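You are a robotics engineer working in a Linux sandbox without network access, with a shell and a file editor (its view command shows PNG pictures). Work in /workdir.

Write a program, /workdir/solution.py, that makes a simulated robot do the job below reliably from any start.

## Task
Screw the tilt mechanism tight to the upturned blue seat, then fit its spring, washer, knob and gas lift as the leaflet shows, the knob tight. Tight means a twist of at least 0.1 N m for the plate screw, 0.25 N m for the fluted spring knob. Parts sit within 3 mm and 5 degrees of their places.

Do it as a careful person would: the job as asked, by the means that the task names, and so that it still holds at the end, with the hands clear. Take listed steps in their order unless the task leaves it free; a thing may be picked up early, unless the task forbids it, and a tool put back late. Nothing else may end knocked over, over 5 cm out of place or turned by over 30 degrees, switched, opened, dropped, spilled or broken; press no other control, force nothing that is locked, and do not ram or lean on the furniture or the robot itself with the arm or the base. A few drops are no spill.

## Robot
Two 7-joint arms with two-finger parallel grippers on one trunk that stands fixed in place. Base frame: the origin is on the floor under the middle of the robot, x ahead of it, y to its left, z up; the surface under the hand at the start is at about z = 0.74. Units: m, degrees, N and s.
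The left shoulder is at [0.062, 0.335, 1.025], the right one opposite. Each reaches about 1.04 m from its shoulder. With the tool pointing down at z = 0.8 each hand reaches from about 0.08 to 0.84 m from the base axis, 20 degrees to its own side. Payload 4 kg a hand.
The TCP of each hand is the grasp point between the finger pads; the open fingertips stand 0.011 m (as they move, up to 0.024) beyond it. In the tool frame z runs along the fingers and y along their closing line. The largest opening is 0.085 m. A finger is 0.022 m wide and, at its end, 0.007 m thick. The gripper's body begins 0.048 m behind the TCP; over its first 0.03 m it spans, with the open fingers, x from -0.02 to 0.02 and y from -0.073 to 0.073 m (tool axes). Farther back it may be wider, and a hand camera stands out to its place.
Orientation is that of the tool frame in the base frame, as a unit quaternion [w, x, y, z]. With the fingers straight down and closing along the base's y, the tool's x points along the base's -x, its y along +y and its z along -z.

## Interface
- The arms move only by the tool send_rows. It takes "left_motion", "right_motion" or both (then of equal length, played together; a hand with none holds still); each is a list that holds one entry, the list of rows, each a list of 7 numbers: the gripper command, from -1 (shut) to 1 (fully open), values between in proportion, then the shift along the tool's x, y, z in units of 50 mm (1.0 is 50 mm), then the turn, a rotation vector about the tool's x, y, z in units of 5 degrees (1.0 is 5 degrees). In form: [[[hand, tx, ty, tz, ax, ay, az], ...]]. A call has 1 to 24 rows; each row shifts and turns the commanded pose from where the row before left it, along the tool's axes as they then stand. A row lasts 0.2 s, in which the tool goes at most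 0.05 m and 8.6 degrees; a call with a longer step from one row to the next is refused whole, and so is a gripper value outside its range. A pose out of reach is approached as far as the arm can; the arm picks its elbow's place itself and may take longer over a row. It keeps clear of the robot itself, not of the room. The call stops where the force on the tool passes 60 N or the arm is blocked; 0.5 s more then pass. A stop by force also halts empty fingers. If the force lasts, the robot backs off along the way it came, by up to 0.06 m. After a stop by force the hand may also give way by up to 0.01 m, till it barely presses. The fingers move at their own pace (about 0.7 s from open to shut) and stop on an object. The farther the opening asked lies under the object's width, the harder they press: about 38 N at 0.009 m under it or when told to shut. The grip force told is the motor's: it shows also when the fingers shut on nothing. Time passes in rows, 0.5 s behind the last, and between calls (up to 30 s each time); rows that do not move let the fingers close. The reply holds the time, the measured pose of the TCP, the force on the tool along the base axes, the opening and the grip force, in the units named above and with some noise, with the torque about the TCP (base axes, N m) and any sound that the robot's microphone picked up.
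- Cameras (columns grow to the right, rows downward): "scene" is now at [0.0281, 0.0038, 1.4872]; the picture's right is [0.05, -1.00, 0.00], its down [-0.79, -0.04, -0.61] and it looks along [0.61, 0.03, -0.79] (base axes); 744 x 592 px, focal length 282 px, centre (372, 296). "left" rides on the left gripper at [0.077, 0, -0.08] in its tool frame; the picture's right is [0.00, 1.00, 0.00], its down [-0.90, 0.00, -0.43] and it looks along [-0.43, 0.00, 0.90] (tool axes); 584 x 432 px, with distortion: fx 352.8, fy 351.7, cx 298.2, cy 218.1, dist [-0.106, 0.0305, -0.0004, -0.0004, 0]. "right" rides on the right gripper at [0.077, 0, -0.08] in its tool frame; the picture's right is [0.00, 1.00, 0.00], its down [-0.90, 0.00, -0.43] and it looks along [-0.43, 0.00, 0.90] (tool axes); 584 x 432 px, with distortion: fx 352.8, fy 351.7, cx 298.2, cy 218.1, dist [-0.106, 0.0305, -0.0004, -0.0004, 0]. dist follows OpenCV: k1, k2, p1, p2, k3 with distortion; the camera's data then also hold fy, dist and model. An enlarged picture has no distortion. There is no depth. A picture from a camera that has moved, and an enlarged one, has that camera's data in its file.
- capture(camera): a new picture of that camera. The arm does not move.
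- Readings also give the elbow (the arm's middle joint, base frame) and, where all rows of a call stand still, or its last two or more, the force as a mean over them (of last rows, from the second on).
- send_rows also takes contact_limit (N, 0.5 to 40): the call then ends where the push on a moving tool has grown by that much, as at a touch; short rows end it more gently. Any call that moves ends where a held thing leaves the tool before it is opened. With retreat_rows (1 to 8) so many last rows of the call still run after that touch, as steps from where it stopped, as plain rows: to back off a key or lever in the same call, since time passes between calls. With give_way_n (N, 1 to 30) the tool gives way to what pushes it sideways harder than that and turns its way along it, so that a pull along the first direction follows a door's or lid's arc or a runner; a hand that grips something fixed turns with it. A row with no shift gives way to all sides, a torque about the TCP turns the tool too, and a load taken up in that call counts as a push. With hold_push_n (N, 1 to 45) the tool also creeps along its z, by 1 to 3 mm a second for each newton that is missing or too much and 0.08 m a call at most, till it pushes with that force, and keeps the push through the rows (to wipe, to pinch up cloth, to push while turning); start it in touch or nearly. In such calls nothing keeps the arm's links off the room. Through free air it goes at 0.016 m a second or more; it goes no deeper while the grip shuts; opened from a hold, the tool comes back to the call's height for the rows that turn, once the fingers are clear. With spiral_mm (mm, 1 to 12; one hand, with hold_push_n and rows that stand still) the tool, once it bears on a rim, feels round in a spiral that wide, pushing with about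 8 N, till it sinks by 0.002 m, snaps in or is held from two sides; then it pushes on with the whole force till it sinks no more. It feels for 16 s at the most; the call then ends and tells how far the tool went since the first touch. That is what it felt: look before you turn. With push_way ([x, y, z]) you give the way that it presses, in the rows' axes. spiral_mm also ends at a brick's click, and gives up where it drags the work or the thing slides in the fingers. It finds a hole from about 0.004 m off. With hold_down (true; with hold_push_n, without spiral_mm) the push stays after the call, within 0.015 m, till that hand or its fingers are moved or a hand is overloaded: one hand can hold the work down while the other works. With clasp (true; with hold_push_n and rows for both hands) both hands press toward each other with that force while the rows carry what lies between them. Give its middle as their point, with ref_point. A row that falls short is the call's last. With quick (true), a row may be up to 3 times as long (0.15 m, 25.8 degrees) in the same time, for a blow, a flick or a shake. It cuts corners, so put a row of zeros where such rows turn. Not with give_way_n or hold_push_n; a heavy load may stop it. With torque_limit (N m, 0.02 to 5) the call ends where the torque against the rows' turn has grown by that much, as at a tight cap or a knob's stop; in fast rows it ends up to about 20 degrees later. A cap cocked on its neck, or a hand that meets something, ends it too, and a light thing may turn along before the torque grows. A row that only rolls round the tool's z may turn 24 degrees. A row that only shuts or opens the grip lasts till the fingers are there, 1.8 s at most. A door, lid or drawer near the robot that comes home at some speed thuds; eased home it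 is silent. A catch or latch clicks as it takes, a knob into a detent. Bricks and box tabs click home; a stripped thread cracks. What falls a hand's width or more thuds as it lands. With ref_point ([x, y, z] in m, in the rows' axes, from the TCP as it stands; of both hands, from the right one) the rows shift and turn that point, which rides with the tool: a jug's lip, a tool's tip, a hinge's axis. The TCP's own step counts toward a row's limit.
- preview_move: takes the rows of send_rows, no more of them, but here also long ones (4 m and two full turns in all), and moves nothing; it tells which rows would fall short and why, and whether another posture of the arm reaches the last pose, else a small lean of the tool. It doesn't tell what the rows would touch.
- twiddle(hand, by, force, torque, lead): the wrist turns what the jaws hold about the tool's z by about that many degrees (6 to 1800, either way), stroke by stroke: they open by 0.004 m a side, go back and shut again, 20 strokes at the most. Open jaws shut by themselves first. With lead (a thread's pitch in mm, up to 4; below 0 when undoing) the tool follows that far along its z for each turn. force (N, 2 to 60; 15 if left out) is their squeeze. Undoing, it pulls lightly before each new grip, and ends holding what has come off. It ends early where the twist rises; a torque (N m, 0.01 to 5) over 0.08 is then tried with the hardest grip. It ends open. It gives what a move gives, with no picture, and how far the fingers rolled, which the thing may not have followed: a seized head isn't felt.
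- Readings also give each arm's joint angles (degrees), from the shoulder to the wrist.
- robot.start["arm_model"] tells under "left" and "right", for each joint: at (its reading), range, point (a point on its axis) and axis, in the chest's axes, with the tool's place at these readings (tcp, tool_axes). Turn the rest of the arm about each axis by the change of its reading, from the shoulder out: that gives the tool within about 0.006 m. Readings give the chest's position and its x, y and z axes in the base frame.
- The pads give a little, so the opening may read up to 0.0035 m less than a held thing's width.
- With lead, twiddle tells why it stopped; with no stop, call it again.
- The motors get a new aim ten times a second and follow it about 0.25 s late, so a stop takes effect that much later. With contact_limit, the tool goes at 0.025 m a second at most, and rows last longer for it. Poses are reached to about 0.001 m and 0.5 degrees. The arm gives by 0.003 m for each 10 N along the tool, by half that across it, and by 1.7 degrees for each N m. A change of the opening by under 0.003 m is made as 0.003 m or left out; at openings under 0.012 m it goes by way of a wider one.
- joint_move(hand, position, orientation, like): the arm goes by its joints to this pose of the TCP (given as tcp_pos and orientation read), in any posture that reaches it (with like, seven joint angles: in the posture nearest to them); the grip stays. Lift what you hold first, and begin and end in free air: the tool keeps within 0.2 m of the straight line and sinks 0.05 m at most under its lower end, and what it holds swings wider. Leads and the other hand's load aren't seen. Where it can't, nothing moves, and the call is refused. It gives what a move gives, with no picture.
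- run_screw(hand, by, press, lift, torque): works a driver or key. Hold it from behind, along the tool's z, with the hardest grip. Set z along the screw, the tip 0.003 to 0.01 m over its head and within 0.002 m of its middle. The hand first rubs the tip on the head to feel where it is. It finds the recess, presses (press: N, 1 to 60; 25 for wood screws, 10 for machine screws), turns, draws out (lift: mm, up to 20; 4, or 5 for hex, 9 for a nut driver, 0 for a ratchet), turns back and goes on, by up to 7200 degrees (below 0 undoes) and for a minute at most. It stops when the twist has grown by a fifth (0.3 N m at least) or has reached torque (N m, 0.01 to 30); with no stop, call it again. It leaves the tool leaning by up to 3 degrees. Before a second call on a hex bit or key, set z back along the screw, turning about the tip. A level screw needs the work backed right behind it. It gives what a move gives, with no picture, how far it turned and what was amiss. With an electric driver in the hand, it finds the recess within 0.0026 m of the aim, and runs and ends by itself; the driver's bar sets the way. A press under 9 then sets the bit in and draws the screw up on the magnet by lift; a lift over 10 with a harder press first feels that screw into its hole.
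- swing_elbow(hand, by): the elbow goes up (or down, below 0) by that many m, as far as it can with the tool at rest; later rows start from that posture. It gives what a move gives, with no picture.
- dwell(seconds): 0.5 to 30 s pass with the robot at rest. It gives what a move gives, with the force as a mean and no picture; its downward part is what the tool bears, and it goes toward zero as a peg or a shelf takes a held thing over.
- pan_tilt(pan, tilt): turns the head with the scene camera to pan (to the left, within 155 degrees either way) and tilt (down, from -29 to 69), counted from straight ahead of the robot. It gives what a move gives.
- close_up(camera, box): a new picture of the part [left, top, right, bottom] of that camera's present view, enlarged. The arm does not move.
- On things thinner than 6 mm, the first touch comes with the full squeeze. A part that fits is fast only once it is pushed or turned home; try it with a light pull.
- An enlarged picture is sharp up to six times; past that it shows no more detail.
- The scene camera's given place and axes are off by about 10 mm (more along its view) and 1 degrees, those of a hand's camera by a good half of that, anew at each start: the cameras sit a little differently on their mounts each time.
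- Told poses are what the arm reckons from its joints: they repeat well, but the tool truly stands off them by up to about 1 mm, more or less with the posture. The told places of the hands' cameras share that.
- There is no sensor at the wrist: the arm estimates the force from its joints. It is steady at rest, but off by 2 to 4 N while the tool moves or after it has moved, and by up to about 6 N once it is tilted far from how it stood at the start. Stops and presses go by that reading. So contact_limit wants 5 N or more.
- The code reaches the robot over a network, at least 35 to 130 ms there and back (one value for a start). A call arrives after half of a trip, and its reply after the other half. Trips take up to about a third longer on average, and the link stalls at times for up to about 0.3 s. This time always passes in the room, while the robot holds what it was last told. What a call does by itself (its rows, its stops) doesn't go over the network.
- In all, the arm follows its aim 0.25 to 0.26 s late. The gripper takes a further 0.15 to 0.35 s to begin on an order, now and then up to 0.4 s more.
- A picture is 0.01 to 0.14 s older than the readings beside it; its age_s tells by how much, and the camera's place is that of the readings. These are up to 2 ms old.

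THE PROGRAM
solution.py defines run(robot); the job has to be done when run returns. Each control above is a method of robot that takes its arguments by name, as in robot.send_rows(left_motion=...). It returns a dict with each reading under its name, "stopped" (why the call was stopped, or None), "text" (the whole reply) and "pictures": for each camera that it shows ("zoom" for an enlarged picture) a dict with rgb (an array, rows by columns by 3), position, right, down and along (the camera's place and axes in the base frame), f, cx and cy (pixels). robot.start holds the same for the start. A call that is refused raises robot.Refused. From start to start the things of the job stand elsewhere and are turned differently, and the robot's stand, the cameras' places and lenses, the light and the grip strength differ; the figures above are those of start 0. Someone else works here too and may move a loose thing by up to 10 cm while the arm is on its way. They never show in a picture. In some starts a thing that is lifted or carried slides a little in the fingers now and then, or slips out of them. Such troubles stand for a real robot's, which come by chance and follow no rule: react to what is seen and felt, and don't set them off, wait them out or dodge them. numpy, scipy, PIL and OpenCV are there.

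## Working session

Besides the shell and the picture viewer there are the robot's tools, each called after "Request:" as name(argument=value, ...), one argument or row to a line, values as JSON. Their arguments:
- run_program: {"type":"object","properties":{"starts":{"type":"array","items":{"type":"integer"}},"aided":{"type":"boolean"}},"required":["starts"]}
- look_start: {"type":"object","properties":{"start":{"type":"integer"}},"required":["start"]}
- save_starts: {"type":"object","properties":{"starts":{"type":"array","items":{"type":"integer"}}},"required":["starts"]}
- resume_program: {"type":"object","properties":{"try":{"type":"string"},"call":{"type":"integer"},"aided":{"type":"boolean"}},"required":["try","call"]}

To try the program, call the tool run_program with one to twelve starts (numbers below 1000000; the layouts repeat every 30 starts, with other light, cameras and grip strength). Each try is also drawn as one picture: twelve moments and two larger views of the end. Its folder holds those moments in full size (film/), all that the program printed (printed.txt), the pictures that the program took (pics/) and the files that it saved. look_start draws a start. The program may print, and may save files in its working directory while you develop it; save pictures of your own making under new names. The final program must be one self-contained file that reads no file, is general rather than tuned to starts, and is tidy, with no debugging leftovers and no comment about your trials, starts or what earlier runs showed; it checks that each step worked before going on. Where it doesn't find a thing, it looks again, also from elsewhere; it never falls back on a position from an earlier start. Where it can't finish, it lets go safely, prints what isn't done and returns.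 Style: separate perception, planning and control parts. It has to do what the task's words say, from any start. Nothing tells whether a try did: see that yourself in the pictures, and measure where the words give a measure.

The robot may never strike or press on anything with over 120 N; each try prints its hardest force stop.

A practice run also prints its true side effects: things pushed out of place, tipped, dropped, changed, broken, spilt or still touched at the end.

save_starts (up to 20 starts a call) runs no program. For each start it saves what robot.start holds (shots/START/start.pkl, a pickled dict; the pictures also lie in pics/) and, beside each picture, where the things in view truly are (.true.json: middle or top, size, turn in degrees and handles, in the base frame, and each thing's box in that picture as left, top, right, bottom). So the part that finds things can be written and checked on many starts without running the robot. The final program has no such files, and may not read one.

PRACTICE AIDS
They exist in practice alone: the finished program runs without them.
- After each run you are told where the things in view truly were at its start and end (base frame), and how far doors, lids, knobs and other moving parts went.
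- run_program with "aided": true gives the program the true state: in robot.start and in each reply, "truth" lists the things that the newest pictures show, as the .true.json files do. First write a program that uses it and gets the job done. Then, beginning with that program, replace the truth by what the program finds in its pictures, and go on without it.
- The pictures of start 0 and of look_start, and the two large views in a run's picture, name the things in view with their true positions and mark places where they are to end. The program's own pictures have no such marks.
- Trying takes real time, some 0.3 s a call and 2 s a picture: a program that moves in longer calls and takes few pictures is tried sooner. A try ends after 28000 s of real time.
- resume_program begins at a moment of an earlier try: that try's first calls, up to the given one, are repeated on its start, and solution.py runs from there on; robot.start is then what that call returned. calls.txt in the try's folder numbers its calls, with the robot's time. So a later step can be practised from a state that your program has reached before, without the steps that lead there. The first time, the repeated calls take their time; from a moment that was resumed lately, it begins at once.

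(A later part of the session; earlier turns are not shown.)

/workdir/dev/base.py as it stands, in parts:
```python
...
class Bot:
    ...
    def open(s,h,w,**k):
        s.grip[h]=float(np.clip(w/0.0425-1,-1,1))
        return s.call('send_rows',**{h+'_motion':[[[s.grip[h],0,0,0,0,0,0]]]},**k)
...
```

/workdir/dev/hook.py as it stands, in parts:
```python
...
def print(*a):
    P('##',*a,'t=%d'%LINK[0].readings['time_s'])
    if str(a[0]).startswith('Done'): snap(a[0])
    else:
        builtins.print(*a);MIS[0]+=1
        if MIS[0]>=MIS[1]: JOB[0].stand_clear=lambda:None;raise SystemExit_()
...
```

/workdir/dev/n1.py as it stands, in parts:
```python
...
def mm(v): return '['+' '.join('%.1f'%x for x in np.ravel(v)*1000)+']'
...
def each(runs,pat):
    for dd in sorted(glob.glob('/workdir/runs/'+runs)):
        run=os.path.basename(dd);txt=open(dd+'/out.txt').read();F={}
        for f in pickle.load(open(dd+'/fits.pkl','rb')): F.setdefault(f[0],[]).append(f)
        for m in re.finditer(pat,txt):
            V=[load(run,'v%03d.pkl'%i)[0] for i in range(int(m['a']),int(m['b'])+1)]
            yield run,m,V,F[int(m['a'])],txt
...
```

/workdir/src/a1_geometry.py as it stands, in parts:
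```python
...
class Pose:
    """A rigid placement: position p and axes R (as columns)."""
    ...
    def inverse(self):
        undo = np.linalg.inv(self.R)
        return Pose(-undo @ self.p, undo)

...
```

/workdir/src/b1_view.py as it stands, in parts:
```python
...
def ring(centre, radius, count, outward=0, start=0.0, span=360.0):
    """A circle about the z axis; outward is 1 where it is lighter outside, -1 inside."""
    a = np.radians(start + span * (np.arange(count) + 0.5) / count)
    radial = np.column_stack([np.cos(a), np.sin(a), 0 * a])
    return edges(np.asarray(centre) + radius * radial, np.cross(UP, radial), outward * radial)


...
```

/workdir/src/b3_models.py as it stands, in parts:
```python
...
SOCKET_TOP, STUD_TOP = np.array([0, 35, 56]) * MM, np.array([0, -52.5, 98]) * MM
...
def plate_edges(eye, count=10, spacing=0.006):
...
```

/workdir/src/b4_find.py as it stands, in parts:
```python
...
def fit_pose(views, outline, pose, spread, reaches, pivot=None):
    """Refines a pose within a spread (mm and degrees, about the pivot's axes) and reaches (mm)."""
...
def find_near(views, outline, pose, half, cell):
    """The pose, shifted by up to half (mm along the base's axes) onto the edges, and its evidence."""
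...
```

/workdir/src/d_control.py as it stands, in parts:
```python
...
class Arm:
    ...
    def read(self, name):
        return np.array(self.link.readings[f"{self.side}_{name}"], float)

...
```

View /workdir/pics/s.png

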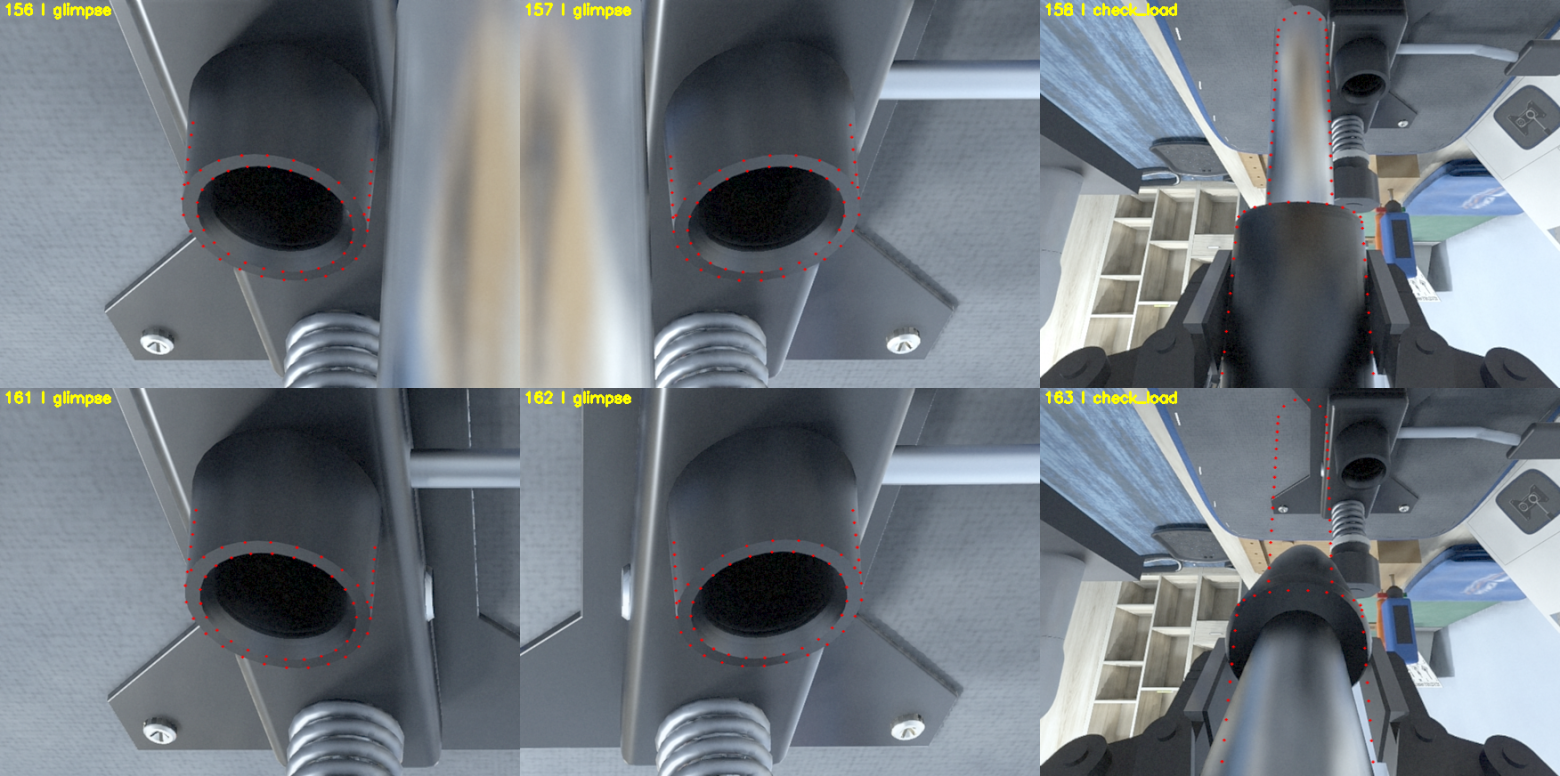

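```bash
cd /workdir; for d in runs/03[4-9]*; do if grep -q "took gas lift" $d/out.txt; then echo "== $d $(grep mount $d/out.txt | head -1)"; sed -n '/took gas lift/,$p' $d/out.txt | grep "socket\|held\|insert\|flat\|inspect\|lower" | cut -c1-120 | head -12; fi; done
```

```text
== runs/034_start13 6 mount [-6.2 -0.8 -1.2] 0.86
1314  near find_socket v212-213 [0.6 -3.2 0.2] q 0.66
1315  held gas lift v214-214 foot [4.2 -1.4 -1.0] turn 2.0 q 0.73 err [-0.0 -0.5 -1.0] tilt 2/1
1326   lower to [818.2] foot [647.8 135.5 821.8] F [-0.8  0.3 -4.6]
1326   insert True taps 2  -8.3 -29.4 foot-mouth [0.0 0.2 -29.4]
1339 inspect gas lift [7.7] err [-5.0 1.4 8.2] tilt 0/0
1371  near find_socket v222-223 [0.9 -3.2 0.2] q 0.65
1372  held gas lift v224-224 foot [1.0 2.2 -0.0] turn 1.0 q 0.50 err [-5.2 0.0 7.9] tilt 1/1
1388  near find_socket v225-226 [0.2 -3.3 0.6] q 0.67
1389  held gas lift v227-227 foot [4.7 -0.0 3.1] turn 1.8 q 0.47 err [-4.4 -0.1 10.4] tilt 2/2
1405  near find_socket v228-229 [0.6 -3.0 0.4] q 0.67
1406  held gas lift v230-230 foot [1.1 0.7 0.2] turn 0.5 q 0.47 err [-4.8 0.3 10.5] tilt 3/4
1422  near find_socket v231-232 [1.0 -3.4 -0.4] q 0.67
== runs/034_start22 6 mount [3.3 -0.5 5.7] 0.90
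1284  near find_socket v155-156 [0.8 -1.9 -0.5] q 0.61
1285  held gas lift v157-157 foot [-0.4 0.4 -2.7] turn 0.3 q 0.62 err [0.2 0.4 1.9] tilt 0/0
1294   lower to [817.5] foot [647.7 64.8 825.5] F [ 2.6 -0.9 -4.1]
1294   insert True taps 2  -8.1 -25.1 foot-mouth [-0.4 -0.9 -25.1]
1308 inspect gas lift [2.2] err [-0.7 -0.4 2.7] tilt 0/0
== runs/034_start25 6 mount [-4.2 -0.7 -1.9] 0.90
1014    send_rows stopped in row 8 (left hand): the held thing left the tool; the commanded pose is now the measured one
1014 ## Mishap: the left arm was stopped: stopped in row 8 (left hand): the held thing left the tool; the commanded pose
== runs/034_start5 6 mount [2.6 0.8 1.0] 0.95
1681  near find_socket v191-192 [-0.5 -2.4 0.9] q 0.63
1682  held gas lift v193-193 foot [2.0 0.4 -4.6] turn 1.1 q 0.69 err [0.2 -0.0 -0.5] tilt 1/0
1690   insert False taps 1  -2.1 foot-mouth [-0.5 -0.2 11.9]
1698  near find_socket v194-195 [0.6 -2.4 0.2] q 0.64
1699  held gas lift v196-196 foot [-0.0 0.1 0.0] turn 0.1 q 0.69 err [-0.1 -0.7 -1.1] tilt 1/0
1708   lower to [818.2] foot [649.3 134.4 822.3] F [ 0.4  0.6 -6.2]
1708   insert True taps 2  -8.6 -28.9 foot-mouth [0.1 0.1 -28.9]
1721 inspect gas lift [1.3] err [-0.1 -0.2 1.8] tilt 0/0
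== runs/034_start9 6 mount [-2.9 5.3 1.4] 0.82
1408  near find_socket v178-179 [1.0 -4.8 0.5] q 0.69
1409  held gas lift v180-180 foot [1.0 -1.1 -1.6] turn 0.7 q 0.69 err [2.9 0.0 -1.3] tilt 1/1
1420   lower to [818.5] foot [684.0 169.5 821.6] F [ 2.  -0.2 -4.3]
1420   insert True taps 2  -8.3 -29.8 foot-mouth [-0.1 -0.1 -29.8]
1433 inspect gas lift [-0.5] err [2.8 -1.9 0.0] tilt 0/0
== runs/039_start10 6 mount [2.4 0.7 -5.1] 0.87
1060  near find_socket v153-154 [1.3 -4.9 -0.5] q 0.68
1061  held gas lift v155-155 foot [2.6 -0.2 -1.4] turn 1.2 q 0.69 err [0.9 -0.4 -1.9] tilt 1/0
1071   lower to [817.5] foot [647.5 133.3 821.8] F [-0.5  0.3 -5.2]
1071   insert True taps 2  -6.8 -28.7 foot-mouth [-1.1 -0.4 -28.7]
1085 inspect gas lift [-2.6] err [0.9 -0.7 -2.1] tilt 0/0
== runs/039_start12 6 mount [7.9 0.0 -3.1] 0.87
991  near find_socket v146-147 [-0.5 -2.8 -0.0] q 0.64
992  held gas lift v148-148 foot [4.2 -0.2 -1.1] turn 1.8 q 0.66 err [-0.2 0.5 -1.8] tilt 2/1
1000   insert False taps 1  -1.3 foot-mouth [0.3 0.8 11.2]
1007  near find_socket v149-150 [0.2 -2.6 -0.6] q 0.64
1008  held gas lift v151-151 foot [1.4 0.4 0.0] turn 0.6 q 0.72 err [-0.4 -0.5 -0.9] tilt 2/1
1016   lower to [817.4] foot [647.6 135.9 821.7] F [ 4.2 -0.6 -4.6]
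1016   insert True taps 2  -7.6 -28.7 foot-mouth [0.2 0.1 -28.7]
1029 inspect gas lift [-3.3] err [2.6 -1.0 -2.8] tilt 0/0
== runs/039_start14 6 mount [-2.5 -0.9 -3.8] 0.81
1263  near find_socket v155-156 [0.6 -4.3 0.1] q 0.65
1264  held gas lift v157-157 foot [0.5 -4.9 -1.5] turn 2.2 q 0.68 err [0.6 -1.4 -1.6] tilt 2/1
1273   lower to [818.1] foot [684.4 99.3 821.6] F [ 1.  -1.7 -5.2]
1273   insert True taps 2  -7.4 -29.5 foot-mouth [1.0 0.3 -29.5]
1287 inspect gas lift [-2.5] err [3.2 -1.5 -2.0] tilt 0/0
== runs/039_start15 6 mount [2.9 3.0 -6.5] 0.83
1420  near find_socket v211-212 [3.3 -5.0 0.6] q 0.74
1421  held gas lift v213-213 foot [4.1 -0.2 -1.4] turn 1.9 q 0.70 err [1.3 0.2 -1.7] tilt 2/1
1432   lower to [818.6] foot [649.6 204.1 821.7] F [ 0.9  3.7 -2. ]
1432   insert True taps 2  -7.8 -29.9 foot-mouth [-1.3 -0.2 -29.9]
1446 inspect gas lift [-2.2] err [3.7 -1.0 -1.7] tilt 0/0
== runs/039_start18 6 mount [-2.1 -0.8 2.6] 0.92
1173  near find_socket v166-167 [6.3 -5.0 0.7] q 0.60
1174  held gas lift v168-168 foot [-0.1 -2.9 -0.0] turn 1.2 q 0.66 err [0.3 -0.8 -0.7] tilt 1/0
1184   lower to [818.7] foot [649.3 62.6 822.8] F [-1.  -1.9 -4.1]
1184   insert True taps 2  -8.4 -29.0 foot-mouth [0.6 -0.9 -29.0]
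1198 inspect gas lift [-1.6] err [2.0 -0.5 -1.1] tilt 0/0
== runs/039_start2 6 mount [-0.9 3.0 6.7] 0.88
1021  near find_socket v156-157 [0.0 -4.2 0.3] q 0.64
1022  held gas lift v158-158 foot [0.4 -7.3 -1.2] turn 3.2 q 0.64 err [0.1 -0.5 -1.3] tilt 3/0
1032   insert False taps 1  -1.5 foot-mouth [1.1 0.6 11.5]
1046  flat v159-160 [-0.3 3.4 0.0] -0.20 q 0.85
1056  near find_socket v161-162 [0.4 -3.8 0.1] q 0.66
1057  held gas lift v163-163 foot [-0.1 0.5 0.0] turn 0.2 q 0.36 err [-0.6 -0.4 8.0] tilt 3/122
1065   lower to [818.1] foot [647.4 65.1 818.3] F [2.3 1.9 0.6]
1065   insert True taps 1  -7.6 foot-mouth [0.5 1.9 -32.7]
1079 inspect gas lift [inf] err [-58.0 -114.8 123.5] tilt 0/82
1089  flat v166-167 [-0.0 6.4 0.0] 0.03 q 0.52
== runs/039_start21 6 mount [1.9 2.2 -8.3] 0.85
1360  near find_socket v171-172 [1.8 -2.9 -0.2] q 0.65
1361  held gas lift v173-173 foot [0.4 -0.8 -0.3] turn 0.4 q 0.69 err [0.2 0.4 0.2] tilt 0/0
1371   lower to [817.8] foot [649.7 136.9 822.9] F [ 0.3  1.5 -2.7]
1371   insert True taps 2  -7.1 -27.9 foot-mouth [0.2 0.2 -27.9]
1385 inspect gas lift [-2.6] err [4.0 -0.2 -2.1] tilt 0/0
== runs/039_start3 6 mount [-0.4 -3.6 -5.4] 0.82
1149  near find_socket v168-169 [0.4 -4.7 1.7] q 0.54
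1150  held gas lift v170-170 foot [0.2 -5.6 -0.2] turn 2.5 q 0.63 err [0.1 -1.0 -0.6] tilt 3/1
1160   lower to [819.7] foot [647.9 63.0 822.9] F [ 3.  -1.5 -5.4]
1160   insert True taps 2  -5.1 -29.8 foot-mouth [-0.3 0.7 -29.8]
1173 inspect gas lift [-1.5] err [2.3 -2.4 -1.0] tilt 0/0grep: runs/035_start0/out.txt: No such file or directory
grep: runs/035_start3/out.txt: No such file or directory
grep: runs/036_start1/out.txt: No such file or directory
grep: runs/037_start20/out.txt: No such file or directory
grep: runs/038_start20/out.txt: No such file or directory
```

```bash
cd /workdir; cat src/b4_find.py
```

```text
# ---- Finding things: by colour first, then by their edges ----

def colour_score(views, kind, places, rotation):
    """How well the pictures' colours suit the thing with its origin at each of the places."""
    total = 0
    for points, feature, weight in kind.marks:
        spots = places[..., None, :] + points @ rotation.T
        value = seen = 0
        for view in views:
            uv = view.project(spots)
            inside = view.inside(uv)
            value = value + (sample(view.feature(feature, places.mean((0, 1))), uv) * inside).sum(-1)
            seen = seen + inside.sum(-1)
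        total = total + weight * value / np.maximum(seen, 0.7 * len(points) * (weight > 0) + 1e-6)
    return total


def likely_poses(views, kind, places, rotations, count=1, apart=3):
    """The best places of a grid by colour, each with its best rotation and its score."""
    scores = np.array([colour_score(views, kind, places, rotation) for rotation in rotations])
    best = scores.max(0)
    peaks = np.argwhere(best >= ndimage.maximum_filter(best, 2 * apart + 1))
    chosen = []
    for i, j in sorted(peaks.tolist(), key=lambda cell: -best[tuple(cell)]):
        if len(chosen) < count and all(max(abs(i - a), abs(j - b)) > apart for a, b in chosen):
            chosen.append((i, j))
    return [(Pose(places[i, j], rotations[scores[:, i, j].argmax()]), float(best[i, j]))
            for i, j in chosen]


def try_poses(views, outline, poses, offsets, cell):
    """Each pose at the one of the offsets where its outline meets most edges, best first."""
    totals = np.zeros((len(poses), len(offsets)))
    normals = np.array([heading(22.5 * k)[:2] for k in range(8)])
    for view in views:
        outlines = [placed(outline(pose.inverse()(view.eye)), pose) for pose in poses]
        anchor = view.middle_of(outlines[0][:, :3])
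        pitch = view.pixels(cell, anchor)
        shifts = np.round((view.project(anchor + offsets) - view.project(anchor)) / pitch).astype(int)
        traces = [trace(view, lines) for lines in outlines]
        cells = [np.round(uv.clip(-view.size, 2 * view.size) / pitch).astype(int) for uv, _, _ in traces]
        low = np.vstack(cells).min(0) + shifts.min(0)
        size = np.vstack(cells).max(0) + shifts.max(0) + 1 - low
        uv = (np.stack(np.indices(size), -1) + low) * pitch
        steps = [np.tanh(view.contrast(uv, normal, False, 0.45 * pitch) / 0.15) for normal in normals]
        merit = np.array([steps[k] - 0.5 * steps[k - 4] for k in range(8)])
        windows = np.lib.stride_tricks.sliding_window_view(merit, np.ptp(shifts, axis=0) + 1, (1, 2))
        for total, at, (_, normal, _) in zip(totals, cells, traces):
            ways = np.round(np.degrees(np.arctan2(normal[:, 1], normal[:, 0])) / 22.5).astype(int)
            scores = windows[(ways % 8, *(at + shifts.min(0) - low).T)].sum(0)
            total += scores[tuple((shifts - shifts.min(0)).T)] / np.sqrt(len(at))
    order = np.argsort(-totals.max(1))
    return [poses[k].shifted(offsets[totals[k].argmax()]) for k in order]


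def edge_merit(view, lines, width, full):
    """For each sample of outlines, how much better the edges run along it than across it."""
    uv, normal, _ = trace(view, lines)
    along, square = (np.tanh(view.contrast(uv, way, False, width) / full)
                     for way in (normal, normal[..., ::-1] * [1, -1]))
    return along - 0.5 * square


def try_shifts(views, outline, pose, offsets, cell):
    """The pose at the one of the offsets where its outline, in true perspective, meets most edges."""
    total = 0
    for view in views:
        lines = placed(outline(pose.inverse()(view.eye)), pose)
        width = 0.45 * view.pixels(cell, view.middle_of(lines[:, :3]))
        shifted = lines + np.pad(offsets, ((0, 0), (0, 6)))[:, None]
        total = total + edge_merit(view, shifted, width, 0.15).sum(1)
    return pose.shifted(offsets[total.argmax()])


def box_offsets(half, pitch):
    ticks = [np.arange(-round(h / pitch), round(h / pitch) + 1) * pitch for h in half]
    return np.array(list(itertools.product(*ticks)))


def fit_pose(views, outline, pose, spread, reaches, pivot=None):
    """Refines a pose within a spread (mm and degrees, about the pivot's axes) and reaches (mm)."""
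    pivot = pivot or pose
    inner = pivot.inverse() @ pose
    local = {view: placed(outline(pose.inverse()(view.eye)), inner) for view in views}
    spread = np.maximum(spread, 1e-3) * np.repeat([MM, np.radians(1)], 3)
    x, _ = fit_outline(views, lambda x, view: placed(local[view], pivot.nudged(x)),
                       np.zeros(6), spread, np.array(reaches) * MM, 0.15)
    return pivot.nudged(x) @ inner


def evidence(views, outline, pose, blur):
    """How much better the edges run along the outline than across it: mean and weighted sum."""
    merits = []
    for view in views:
        lines = placed(outline(pose.inverse()(view.eye)), pose)
        width = view.pixels(blur, view.middle_of(lines[:, :3]))
        merits.append(edge_merit(view, lines, width, 0.12)[view.shows(lines[:, :3])])
    merits = np.concatenate(merits)
    return merits.sum() / max(len(merits), 20), merits.sum() / np.sqrt(max(len(merits), 20))


def leaning(kind, middle, axis):
    """The pose of a round thing from its middle and its axis."""
    rotation = swing(UP, axis)
    return Pose(middle - rotation @ kind.middle, rotation)


def axes_at(tilts, step):
    """Directions at the given tilts from upright, about step degrees apart."""
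    counts = [max(round(360 * np.sin(np.radians(tilt)) / step), 1) for tilt in tilts]
    return [turn(UP, 360 * k / count) @ turn(Y, tilt) @ UP
            for tilt, count in zip(tilts, counts) for k in range(count)]


def above(kind, height):
    """The outline of a thing that stands in a holder of that height."""
    def outline(eye):
        whole = kind.outline(eye)
        return whole[whole[:, 2] > height]
    return outline


def find_level(views, kind, guess, half, yaw, outline=None, by_colour=True):
    """The pose of a thing that stands level near the guess, and its evidence."""
    outline, pose, cell = outline or kind.outline, guess, 2 * MM
    if by_colour and kind is not SEAT:
        rotations = [turn(UP, a) @ guess.R for a in np.linspace(-yaw, yaw, 2 * (yaw // 5) + 1)]
        pose = likely_poses(views, kind, grid(guess.p, half, half, 2 * cell), rotations)[0][0]
        half, yaw = 0.024, min(yaw, 8)
    step = np.degrees(1.5 * cell / norm(kind.skin[:, :2]).max())
    angles = np.linspace(-yaw, yaw, 2 * round(yaw / step) + 1)
    poses = [pose.turned(turn(UP, a), pose.p) for a in angles]
    pose = try_poses(views, outline, poses, box_offsets([half, half, 0], cell), cell)[0]
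    results = []
    for pose in (pose, try_shifts(views, outline, pose, box_offsets([0.036, 0.036, 0], cell), cell)):
        for reaches in ([4, 2.5], [1.5, 1]):
            pose = fit_pose(views, outline, pose, [5, 5, 1, 0, 0, min(yaw, 3)], reaches)
        pose = Pose(level(pose.p, guess.p[2]), turn(UP, pose.yaw))
        results.append((pose, evidence(views, outline, pose, 1.0 * MM)[0]))
    return max(results, key=lambda result: result[1])


def find_flat(views, guess, outline, finer=None):
    """The exact pose of the seat or the plate from close views, and its evidence."""
    pose = guess
    for half in (0.012, 0.003):
        poses = [pose.turned(turn(UP, a), pose.p) for a in np.linspace(-350, 350, 13) * half]
        pose = try_poses(views, outline, poses, box_offsets([half, half, 0], MM), MM)[0]
    for model, reaches in ((outline, [2, 1, 0.6]), (finer or outline, [0.6, 0.45, 0.35])):
        pose = fit_pose(views, model, pose, [3, 3, 0, 0, 0, 1], reaches)
    return (Pose(level(pose.p, guess.p[2]), turn(UP, pose.yaw)),
            evidence(views, outline, pose, 0.25 * MM)[0])


def find_near(views, outline, pose, half, cell):
    """The pose, shifted by up to half (mm along the base's axes) onto the edges, and its evidence."""
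    if not views:
        return pose, 0.0
    pose = try_shifts(views, outline, pose, box_offsets(np.array(half) * MM, cell * MM), cell * MM)
    pose = fit_pose(views, outline, pose, np.r_[np.minimum(half, 1.5), 0, 0, 0],
                    cell * np.array([1.6, 1, 0.6]), Pose(pose.p))
    return pose, evidence(views, outline, pose, 0.3 * cell * MM)[0]


def find_hole(views, mechanism, hole, empty=True):
    """The plate's pose near one of its holes; the height comes from the weave of the seat."""
    points = grid(mechanism(hole), 0.045, 0.045, 0.7 * MM).reshape(-1, 3)
    points = points[distance(moved(MECHANISM.shape, mechanism), points) > 0.008]
    for view in views:
        points = points[view.shows(points)]
    rises = np.arange(-30, 31) * 0.1 * MM
    if len(views) == 2 and len(points) > 300:
        a, b = (view.weave(points + rises[:, None, None] * UP) for view in views)
        match = (a * b).sum(1) / (norm(a) * norm(b) + 1e-9)
        mechanism = mechanism.shifted(rises[match.argmax()] * UP * (match.max() > 0.25))
    if not empty:
        views = [view.without(moved(drum(7.5, 3, 14), Pose(mechanism(hole)))) for view in views]
    return find_near(views, lambda eye: corner_edges(eye, hole, empty), mechanism, [8, 8, 0], 0.8)


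def find_weave(bare_views, bare_seat, views, mechanism):
    """The seat's pose under the mechanism, from how its weave lay round the near holes, or None."""
    pitch, reach, bores = 0.2 * MM, 100, []

    def overlap(a, b):
        middle = tuple(slice(n // 2 - reach, n // 2 + reach + 1) for n in a.shape)
        return signal.correlate(b, a, "same", "fft")[middle]

    for bare, view, hole in zip(bare_views, views, HOLES[2:]):
        patch = grid(hole, 0.045, 0.045, pitch)
        old = bare.weave(bare_seat(patch)).astype(float)
        new = view.without(grown(moved(MECHANISM.shape, mechanism), 2 * MM)).weave(mechanism(patch))
        power = overlap(old ** 2, 1.0 * (new != 0)) * overlap(1.0 * (old != 0), new ** 2)
        match = overlap(old, new) / np.sqrt(np.maximum(power, 0.1 * power.max() + 1e-9))
        if match.max() < 0.56:
            return None
        shift = pitch * (np.array(np.unravel_index(match.argmax(), match.shape)) - reach)
        bores.append(mechanism(hole + level(shift, 0)))
    axes = turn(UP, bearing(bores[0] - bores[1]) - bearing(HOLES[2] - HOLES[3]))
    return Pose(np.mean(bores, 0) - axes @ HOLES[2:].mean(0), axes)


def find_stud(views, mechanism):
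    return find_near(views, stud_edges, mechanism, [8, 8, 1.6], 0.8)


def find_socket(views, mechanism):
    return find_near(views, socket_edges, mechanism, [8, 8, 1.6], 0.8)


def settle(views, masks, kind, pose, spread, outline=None, pivot=None):
    """Fits a round thing, first to its silhouette: the pose, its evidence and how much is seen."""
    outline, step = outline or kind.outline, kind.spacing / MM
    for pictures, reaches in ((masks, [1.2, 0.7]), (masks, [0.45]), (views, [0.5, 0.4, 0.27])):
        pose = fit_pose(pictures, outline, pose, spread, step * np.array(reaches),
                        Pose(pose(kind.middle if pivot is None else pivot)))
    fine = evidence(views, outline, pose, 0.12 * kind.spacing)
    coarse = evidence(masks, outline, pose, 0.27 * kind.spacing)
    return pose, (fine[0] + coarse[0]) / 2, (fine[1] + coarse[1]) / 2


def at_tilt(kind, pose, tilt):
    """The pose of a round thing with the same middle and heading at another tilt."""
    return leaning(kind, pose(kind.middle), turn(UP, bearing(pose.axis)) @ turn(Y, tilt) @ UP)


def sunk(kind, pose, ground):
    """How far the thing reaches under the ground, its outermost millimetres not counted."""
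    points = pose(kind.skin)
    under = np.min([ground(points + offset) for offset in circle(1.5 * MM, 0, 4)], 0)
    return (under - points[:, 2]).max()


def credit(views, kind, pose, ground):
    """From 0 to 1, whether a thing that has a mask stands out of the ground and fills it."""
    if not kind.mask:
        return 1.0
    points = pose(np.linspace(0.08, 0.92, 11)[:, None] * kind.length * UP)
    points = points[points[:, 2] > ground(points)]
    values = [sample(view.feature(kind.mask, pose.p), view.project(points[view.shows(points)]))
              for view in views if len(points) and view.shows(points).any()]
    filled = sum(map(np.sum, values)) / max(sum(map(len, values)), 3 * len(views))
    return ramp(filled, 0.7, 0.95) * ramp(sunk(kind, pose, ground), 0.016, 0.011)


def distinct(poses, count, degrees):
    chosen = []
    for pose in poses:
        if len(chosen) < count and all(angle(pose.axis, other.axis) > degrees for other in chosen):
            chosen.append(pose)
    return chosen


def find_round(views, kind, middle, half, ground, holes=()):
    """The best pose of a round thing with its middle near a point, and its evidence.

    Poses that rest plainly on the ground, or in one of the rack's holes, count for more than
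    free ones, and those that reach under the ground for less.
    """
    masks = [view.of_feature(kind.mask, middle) for view in views] if kind.mask else views
    poses = [leaning(kind, middle, axis) for axis in axes_at(kind.tilts, 15)]
    cell, play = min(0.8 * kind.spacing, 2 * MM), 2 * kind.spacing / MM
    poses = try_poses(masks, kind.outline, poses, box_offsets(half, cell), cell)
    free = [settle(views, masks, kind, pose, [play] * 3 + [8] * 3) for pose in distinct(poses, 6, 14)]
    free.sort(key=lambda result: -result[2])
    results = [(pose, merit, amount * (1 - 0.3 * ramp(sunk(kind, pose, ground), 2 * MM, 8 * MM)))
               for pose, merit, amount in free]
    for rest in kind.rests:
        for pose in [pose for pose, _, _ in free if abs(pose.tilt - rest) < 25][:2]:
            pose = at_tilt(kind, pose, rest)
            pose = pose.shifted((np.median(ground(pose(kind.skin))) - pose(kind.skin)[:, 2].min()) * UP)
            pose, merit, amount = settle(views, masks, kind, pose, [play, play, 0.4, 0, 0, 8])
            results.append((pose, merit, amount * (1.08 if sunk(kind, pose, ground) < 2 * MM else 0.9)))
    for hole in holes:
        if norm((hole - middle)[:2]) < 0.015:
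            head = above(kind, 0.009)
            pose = try_poses(masks, head, [Pose(hole - 0.009 * UP)], box_offsets([3 * MM, 3 * MM, 0], cell), cell)[0]
            pose, merit, amount = settle(views, masks, kind, pose, [1.5, 1.5, 0.4, 2, 2, 0], head, 0.021 * UP)
            results.append((pose, merit, 1.05 * amount))
    shares = [credit(views, kind, pose, ground) for pose, _, _ in results]
    best = int(np.argmax([share * amount for share, (_, _, amount) in zip(shares, results)]))
    return results[best][0], shares[best] * results[best][1]


def find_held(view, kind, pose, pivot):
    """The pose of a held thing that may have slid or swung; its y is the jaws' closing line."""
    cell = min(0.8 * kind.spacing, 1.5 * MM)
    step = np.degrees(2 * cell / kind.length)
    poses = [pose.turned(turn(pose.R[:, 1], a * step) @ turn(pose.R[:, 0], b * step), pose(pivot))
             for a in range(-5, 6) for b in (range(-2, 3) if kind is SCREW else [0])]
    slide = unit(np.cross(pose.R[:, 1], pose(pivot) - view.eye))
    offsets = np.arange(-6, 7)[:, None] * cell * slide
    others = distinct(try_poses([view], kind.outline, poses, offsets, cell), 4, 0.9 * step)
    doubts = [0.0] + [0.06 + 0.004 * angle(other.axis, pose.axis) for other in others]
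    results = []
    for fitted, doubt in zip([pose, *others], doubts):
        for reaches in ([1.5, 1.0], [0.6, 0.4]):
            fitted = fit_pose([view], kind.outline, fitted, [0.18, 0.08, 0.18, 0.25, 0.4, 0],
                              cell / MM * np.array(reaches), fitted @ Pose(pivot))
        results.append((fitted, evidence([view], kind.outline, fitted, 0.2 * cell)[0] - doubt))
    return max(results, key=lambda result: result[1])
```

```bash
cd /workdir; cat dev/env.py dev/n1.py | cut -c1-220; grep -h "near find_stud" runs/039*/out.txt | awk '{print $5,$6,$7}' | tr -d '[]' | awk '{x+=$1;y+=$2;z+=$3;n++; printf "(%s %s %s) ",$1,$2,$3} END{print "\n",x/n,y/n,z/n}'; grep -h "inspect" runs/039*/out.txt | cut -c1-80 | sort -k3,3 | awk '{print $3,$4,$5,$6,$7,$8,$9}' | column -c 200
```

```text
import pickle,sys,glob,json,os,time
for _f in sorted(glob.glob('/workdir/src/[a-c]*.py')): exec(compile(open(_f).read(),_f,'exec'))
np.set_printoptions(precision=4,suppress=True,linewidth=170)
def toolpose(o,h,z=None):
    w,x,y,zz=o[h+'_orientation']; T=Pose(o[h+'_tcp_pos'],Rotation.from_quat([x,y,zz,w]).as_matrix())
    if z is not None: T=Pose(T.p,camera_pose(z).R@MOUNT.R.T)
    return T
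def draw(view,outline=None,col=(255,0,0),im=None,gamma=0.6,r=1):
    if im is None: im=np.ascontiguousarray((255*(view.rgb/255.)**gamma).astype(np.uint8))
    if outline is not None:
        for u,v in view.project(np.atleast_2d(outline)[:,:3]):
            if abs(u)<5000 and abs(v)<5000: cv2.circle(im,(int(round(u*8)),int(round(v*8))),8*r,col,-1,cv2.LINE_AA,3)
    return im
def show(ims,cols=3,w=584,name='s'):
    ims=[cv2.resize(i,(w,int(i.shape[0]*w/i.shape[1])),interpolation=cv2.INTER_AREA) for i in ims];h=max(i.shape[0] for i in ims)
    W=np.zeros((h*((len(ims)+cols-1)//cols),w*cols,3),np.uint8)
    for k,i in enumerate(ims): W[k//cols*h:k//cols*h+i.shape[0],k%cols*w:k%cols*w+w]=i if i.ndim==3 else i[...,None]
    cv2.imwrite(f'/workdir/pics/{name}.png',W[...,::-1])
def label(im,t): cv2.putText(im,str(t),(4,16),0,0.55,(255,255,0),2); return im
def load(run,pat='v*.pkl'):
    out=[]
    for f in sorted(glob.glob((glob.glob(f'/workdir/runs/{run}')+glob.glob(f'/workdir/runs/{run}*'))[0]+'/'+pat)):
        d=pickle.load(open(f,'rb'))
        if 'png' in d: d['rgb']=cv2.imdecode(d['png'],1)
        v=View(d,Pose(d['p'],d['R'])).without(fingers_of(d));v.d=d;v.name=os.path.basename(f)[1:4];out.append(v)
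    return out
def sheet(V,cols=4,w=480,gamma=0.7): show([label(draw(v,gamma=gamma),v.name+' '+v.d['tag']) for v in V],cols,w)

def fingers_of(d):
    if d.get('mount') is None: return ()
    T=Pose(d['p'],d['R'])@Pose(*d['mount']).inverse();r=d['readings']
    side=min(('left','right'),key=lambda h:norm(T.p-r[h+'_tcp_pos']))
    d['tool']=T;d['side']=side;d['opening']=r[side+'_opening']
    return moved(joined(*finger_shapes(r[side+'_opening'])),T)
def truth_of(run): return pickle.load(open(f'/workdir/runs/{run}/truth.pkl','rb'))
import re
exec(open('/workdir/dev/env.py').read())
cv2.setNumThreads(1)
NAMES={'seat':'blue task seat','tilt mechanism':'small tilt mechanism','parts board':'knob board','electric driver':'electric cross screwdriver','gas lift':'short gas lift','screw':'plate screw','spring':'tilt spring','w
K={k.name:k for k in list(globals().values()) if isinstance(k,Kind)}
def mm(v): return '['+' '.join('%.1f'%x for x in np.ravel(v)*1000)+']'
def err(V,k,pose):
    c=pose(k.middle+(0.04*X if k is MECHANISM else 0));T=[t for t in V[0].d['truth'] or [] if t['name']==NAMES[k.name]]
    return mm(c-min(T,key=lambda t:norm(c-t['centre']))['centre']) if T else '-'
def each(runs,pat):
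    for dd in sorted(glob.glob('/workdir/runs/'+runs)):
        run=os.path.basename(dd);txt=open(dd+'/out.txt').read();F={}
        for f in pickle.load(open(dd+'/fits.pkl','rb')): F.setdefault(f[0],[]).append(f)
        for m in re.finditer(pat,txt):
            V=[load(run,'v%03d.pkl'%i)[0] for i in range(int(m['a']),int(m['b'])+1)]
            yield run,m,V,F[int(m['a'])],txt
if __name__=='__main__':
  if sys.argv[1]=='level':
    for run,m,V,F,txt in each(sys.argv[2],r'level (?P<k>gas lift|electric driver) v(?P<a>\d+)-(?P<b>\d+) .* q (?P<q>\S+) err (?P<e>\[.*\])'):
        if int(m['a'])>147 and run=='034_start25': continue
        k=K[m['k']];t=time.time();p,q=find_level(V,k,Pose(*F[0][2]),0.07,10*(k is DRIVER),above(k,HOLDERS[k]+0.002))
        print(run,m['a'],k.name[:3],m['q'],m['e'],'-> %.2f'%q,err(V,k,p),'%.1fs'%(time.time()-t))
  if sys.argv[1]=='proud':
    for run,m,V,F,txt in each(sys.argv[2],r'near proud v(?P<a>\d+)-(?P<b>\d+) .* q (?P<q>\S+)\n\d+ inspect (?P<k>[a-z ]+) \[.*?\] err (?P<e>\[.*\])'):
        k=K[m['k']];t=time.time();p,q=find_near(V,k.outline,Pose(*F[0][2]),[7,7,12],1.2)
        print(run,m['a'],k.name[:3],m['q'],m['e'],'-> %.2f'%q,err(V,k,p),'%.1fs'%(time.time()-t))
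(0.4 -2.5 -0.8) (0.1 -2.6 1.0) (0.0 -2.5 2.2) (0.0 -2.5 2.0) (0.3 -0.2 0.1) (-0.1 -0.1 0.3) (0.2 -0.1 0.0) (0.3 0.2 -0.1) (0.1 0.0 0.2) (-0.1 -0.3 1.5) (2.5 -2.1 -0.5) (2.7 -2.1 -0.6) (2.4 -2.3 -0.2) (2.3 -2.0 -0.2) (0.8 -1.5 0.3) (1.9 -2.8 -0.2) (0.2 -2.7 -0.1) (0.3 -2.7 -0.3) (-0.4 -3.4 -1.5) (-0.6 -3.9 1.1) (0.2 -0.7 0.3) (0.5 -0.7 -0.0) (-0.1 -0.8 0.3) (2.9 -3.9 -1.0) (2.3 -3.8 -0.8) (3.8 -4.1 -2.0) (0.8 0.7 -0.0) (-0.0 0.2 0.3) (-0.7 0.7 0.6) 
 0.793103 -1.67241 0.0655172bash: column: command not found
```

```bash
cd /workdir; cat > dev/n3.py <<'E'
exec(open('/workdir/dev/n1.py').read().split("if __name__")[0])
for run,m,V,F,txt in each('039*',r'level tilt mechanism v(?P<a>\d+)-(?P<b>\d+) .* q (?P<q>\S+)'):
    pose=Pose(*F[0][3])
    pp=fit_pose(V,lambda e:plate_edges(e,4),pose,[3,3,2,0,0,1],[1.5,1,0.7])
    ps,q=find_near(V,lambda e:np.vstack([ring(SOCKET_TOP, 0.0195, 24), ring(SOCKET_TOP, 0.0165, 24)]),pp,[6,6,3],0.8)
    pt,q2=find_near(V,stud_edges,pp,[6,6,3],0.8)
    print(run,m['a'],mm(pp.inverse()(ps.p)),'%.2f'%q,mm(pp.inverse()(pt.p)),'%.2f'%q2)
E
python3 dev/n3.py; grep -h "inspect" runs/039*/out.txt | cut -c1-80 | sort -k3,3 | awk '{printf "%s %s %s %s %s %s %s | ", $3,$4,$5,$6,$7,$8,$9}'
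```

```text
039_start10 5 [-0.1 -2.8 0.4] 0.77 [-0.4 -1.0 0.7] 0.63
039_start11 5 [0.1 -2.7 -0.4] 0.78 [-0.2 -0.8 -0.2] 0.60
039_start12 5 [-0.4 -2.9 0.7] 0.76 [-0.7 -0.7 1.8] 0.55
039_start14 5 [0.2 -2.5 0.0] 0.74 [0.6 -1.6 -1.4] 0.68
039_start15 5 [0.1 -2.7 -0.0] 0.73 [-0.5 -0.5 2.2] 0.55
039_start16 5 [-0.2 -2.6 0.2] 0.76 [-0.1 -2.1 -2.0] 0.62
039_start16 282 [-0.3 -2.7 -0.0] 0.76 [0.6 -1.0 -0.3] 0.67
039_start18 5 [-0.2 -2.8 0.2] 0.70 [0.6 -2.1 -2.0] 0.55
039_start2 5 [-0.1 -2.7 0.7] 0.76 [-0.2 -0.4 1.4] 0.73
039_start21 5 [0.3 -2.9 0.1] 0.76 [0.8 -1.1 -2.0] 0.50
039_start21 113 [0.1 -3.2 -0.1] 0.72 [0.2 -1.2 -0.8] 0.59
039_start21 146 [0.1 -3.1 -0.8] 0.74 [0.4 -1.1 4.0] 0.67
039_start21 156 [0.1 -3.3 0.2] 0.75 [0.5 -2.0 -2.6] 0.54
039_start28 5 [-0.1 -2.7 -0.7] 0.82 [-0.5 -0.7 -0.4] 0.53
039_start3 5 [0.3 -2.4 -1.0] 0.78 [0.4 -1.3 -0.7] 0.63
039_start6 5 [-0.1 -2.8 0.3] 0.70 [-0.5 -1.3 0.3] 0.62
gas lift [-3.3] err [2.6 -1.0 -2.8] | gas lift [inf] err [-58.0 -114.8 123.5] | gas lift [-2.6] err [0.9 -0.7 -2.1] | gas lift [-1.5] err [2.3 -2.4 -1.0] | gas lift [-1.6] err [2.0 -0.5 -1.1] | gas lift [-2.5] err [3.2 -1.5 -2.0] | gas lift [-2.6] err [4.0 -0.2 -2.1] | gas lift [-2.2] err [3.7 -1.0 -1.7] | knob [1.1] err [-0.1 -0.2 -0.3] tilt | knob [0.6] err [-0.3 0.1 -0.2] tilt | knob [-0.2] err [0.6 0.1 -1.6] tilt | knob [1.3] err [-1.1 -0.3 0.4] tilt | knob [1.1] err [-0.2 -0.2 0.3] tilt | knob [0.9] err [-0.4 -0.4 0.1] tilt | knob [-0.1] err [0.7 -1.0 -1.5] tilt | knob [0.1] err [0.5 -0.6 -0.8] tilt | knob [-0.0] err [1.4 -0.9 -1.4] tilt | knob [-0.0] err [0.8 0.2 -0.9] tilt | knob [-0.2] err [1.0 -0.2 -1.0] tilt | knob [0.5] err [-0.6 -0.3 -0.8] tilt | knob [0.9] err [-0.5 -0.8 -0.4] tilt | knob [0.6] err [0.2 0.3 -0.7] tilt | knob [-0.7] err [0.4 1.1 -2.0] tilt | knob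 [-0.2] err [-0.2 -0.5 -1.0] tilt | knob [1.3] err [-0.9 -0.2 0.5] tilt | spring [1.7] err [0.4 -1.1 1.4] tilt | spring [1.1] err [1.2 -0.1 0.8] tilt | spring [1.8] err [0.7 -0.6 1.5] tilt | spring [1.1] err [0.4 -0.1 0.9] tilt | spring [1.8] err [-0.3 -0.4 1.5] tilt | spring [-1.9] err [1.0 -0.6 -2.1] tilt | spring [0.6] err [0.3 1.1 0.3] tilt | spring [1.6] err [0.8 0.2 1.3] tilt | washer [0.2] err [0.7 -0.7 -0.1] tilt | washer [-0.2] err [1.1 -0.8 -0.4] tilt | washer [0.3] err [1.6 -0.1 0.1] tilt | washer [0.0] err [0.4 0.2 -0.2] tilt | washer [0.4] err [-0.0 0.7 0.1] tilt | washer [0.6] err [0.7 -0.6 0.4] tilt | washer [0.2] err [0.2 0.8 -0.0] tilt | washer [0.3] err [0.8 0.5 0.0] tilt | 
```

```bash
cd /workdir; grep -l "left the" runs/*/out.txt; sed -n '/took gas lift/,$p' runs/034_start25/out.txt | head -8 | cut -c1-200; awk '$1>=1006 && $1<=1018' runs/034_start25/trace.txt | cut -c1-190; grep -B6 -A3 "left the tool" runs/039_start16/out.txt | cut -c1-160
```

```text
runs/031_start22/out.txt
runs/033_start13/out.txt
runs/033_start22/out.txt
runs/034_start25/out.txt
runs/039_start16/out.txt
1013  took gas lift op [45.6] off [1.2 2.3 2.5] F [2.  3.2 2.2]
1014    send_rows stopped in row 8 (left hand): the held thing left the tool; the commanded pose is now the measured one []
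1014 ## Mishap: the left arm was stopped: stopped in row 8 (left hand): the held thing left the tool; the commanded pose is now the measured one. t=1345
1021   joint_move left
1026 level gas lift v148-149 [759.1 379.0 828.0] -45.1 q 0.11 err [5.1 66.0 176.5] tilt 0/95
1032 level gas lift v150-151 [812.1 356.2 828.0] -45.1 q 0.13 err [58.1 43.2 176.5] tilt 0/95
1038 level gas lift v152-153 [748.1 326.8 828.0] -45.1 q 0.19 err [-5.9 13.8 176.5] tilt 0/95
1044 level gas lift v154-155 [760.2 335.5 828.0] -45.1 q 0.15 err [6.2 22.5 176.5] tilt 0/95
1007 1336.6 send_rows l 1  [674.8 437.5 886.9] F [0.7, 0.0, -1.4] T [-0.24, -0.13, 0.01] op [79.2] 
1008 1338.0 send_rows l 4  [707.0 406.0 887.1] F [1.9, 1.2, -0.4] T [-0.21, 0.07, -0.17] op [79.2] 
1009 1338.9 send_rows l 2  [715.2 397.3 886.0] F [1.0, 2.0, -0.8] T [-0.35, 0.11, -0.21] op [79.2] 
1010 1339.8 send_rows l 2  [715.8 396.5 887.3] F [1.2, 1.2, -1.1] T [-0.22, -0.11, -0.09] op [79.2] 
1011 1340.8 send_rows l 2  [715.8 396.4 885.8] F [1.0, 1.1, 0.0] T [-0.3, 0.0, -0.01] op [79.2] 
1012 1341.9 send_rows l 3 {'contact_limit': 9} [724.3 388.5 886.5] F [-0.1, 1.6, -0.2] T [-0.2, -0.14, -0.13] op [79.2] 
1013 1343.3 send_rows l 1  [725.5 390.5 889.0] F [2.0, 3.2, 2.2] T [-0.12, -0.12, 0.1] op [45.6] 
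1014 1345.1 send_rows l 8  [725.3 388.3 968.0] F [1.8, 0.2, -1.8] T [-0.26, -0.02, -0.14] op [35.7] stopped in row 8 (left hand): the held t
1015 1346.5 send_rows l 1  [725.2 387.8 967.7] F [2.3, 1.1, -1.5] T [-0.31, -0.01, -0.26] op [78.8] 
1016 1348.2 send_rows l 6  [675.7 438.8 988.7] F [2.7, 1.0, -2.1] T [-0.27, 0.06, -0.24] op [78.8] 
1017 1349.3 send_rows l 1  [675.6 438.5 988.8] F [2.6, 1.1, -2.1] T [-0.32, 0.03, -0.23] op [85.3] 
1307 round screw v260-262 [427.8 122.1 744.7] from [4.7 1.8 0.3] q 0.00 err [-180.2 -35.9 -50.3] tilt 178/0
1316 round screw v263-265 [509.2 165.0 789.6] from [4.3 0.9 10.1] q 0.00 err [-98.8 7.0 -5.4] tilt 81/0
1333 round screw v270-272 [570.1 -18.1 796.0] from [-0.6 2.0 3.7] q 0.43 err [-2.9 -3.1 1.0] tilt 27/0
1333 plan left screw [570.1 -18.1 796.0] final cost 1.1 -12 15 w [11.0]
1340  near pick v273-273 [0.6 0.5 -0.9] q 0.43
1345  took screw op [10.8] off [0.5 0.1 -0.6] F [ 1.1  0.5 -0.2]
1351    send_rows stopped in row 3 (left hand): the held thing left the tool; the commanded pose is now the measured one []
1351 ## Mishap: the left arm was stopped: stopped in row 3 (left hand): the held thing left the tool; the commanded pose is now the measured one. t=1461
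1362 round screw v274-276 [562.4 -10.6 794.3] from [-1.6 0.3 8.9] q 0.32 err [-1.6 -2.6 -0.7] tilt 15/0
1362 plan right screw [562.4 -10.6 794.3] final cost 1.3 0 15 w [11.0]
1370  near pick v277-277 [1.0 1.6 -0.1] q 0.49
1376  took screw op [10.8] off [0.3 -0.3 -0.1] F [ 1.2  0.4 -1.3]
1386  near find_hole v278-279 [8.0 7.8 0.0] q 0.18
1388    send_rows stopped in row 2 (right hand): the held thing left the tool; the commanded pose is now the measured one []
1388 ## Mishap: the right arm was stopped: stopped in row 2 (right hand): the held thing left the tool; the commanded pose is now the measured one. t=1503
1400  flat v280-281 [11.9 -10.5 0.0] -0.17 q 0.35
1407 level tilt mechanism v282-283 [655.5 72.7 795.0] -4.5 q 0.75 err [-0.6 -1.5 -0.1] tilt 0/0
1416 round screw v284-286 [581.1 -5.3 795.7] from [8.7 0.6 7.5] q 0.17 err [2.1 1.7 0.7] tilt 24/0
```

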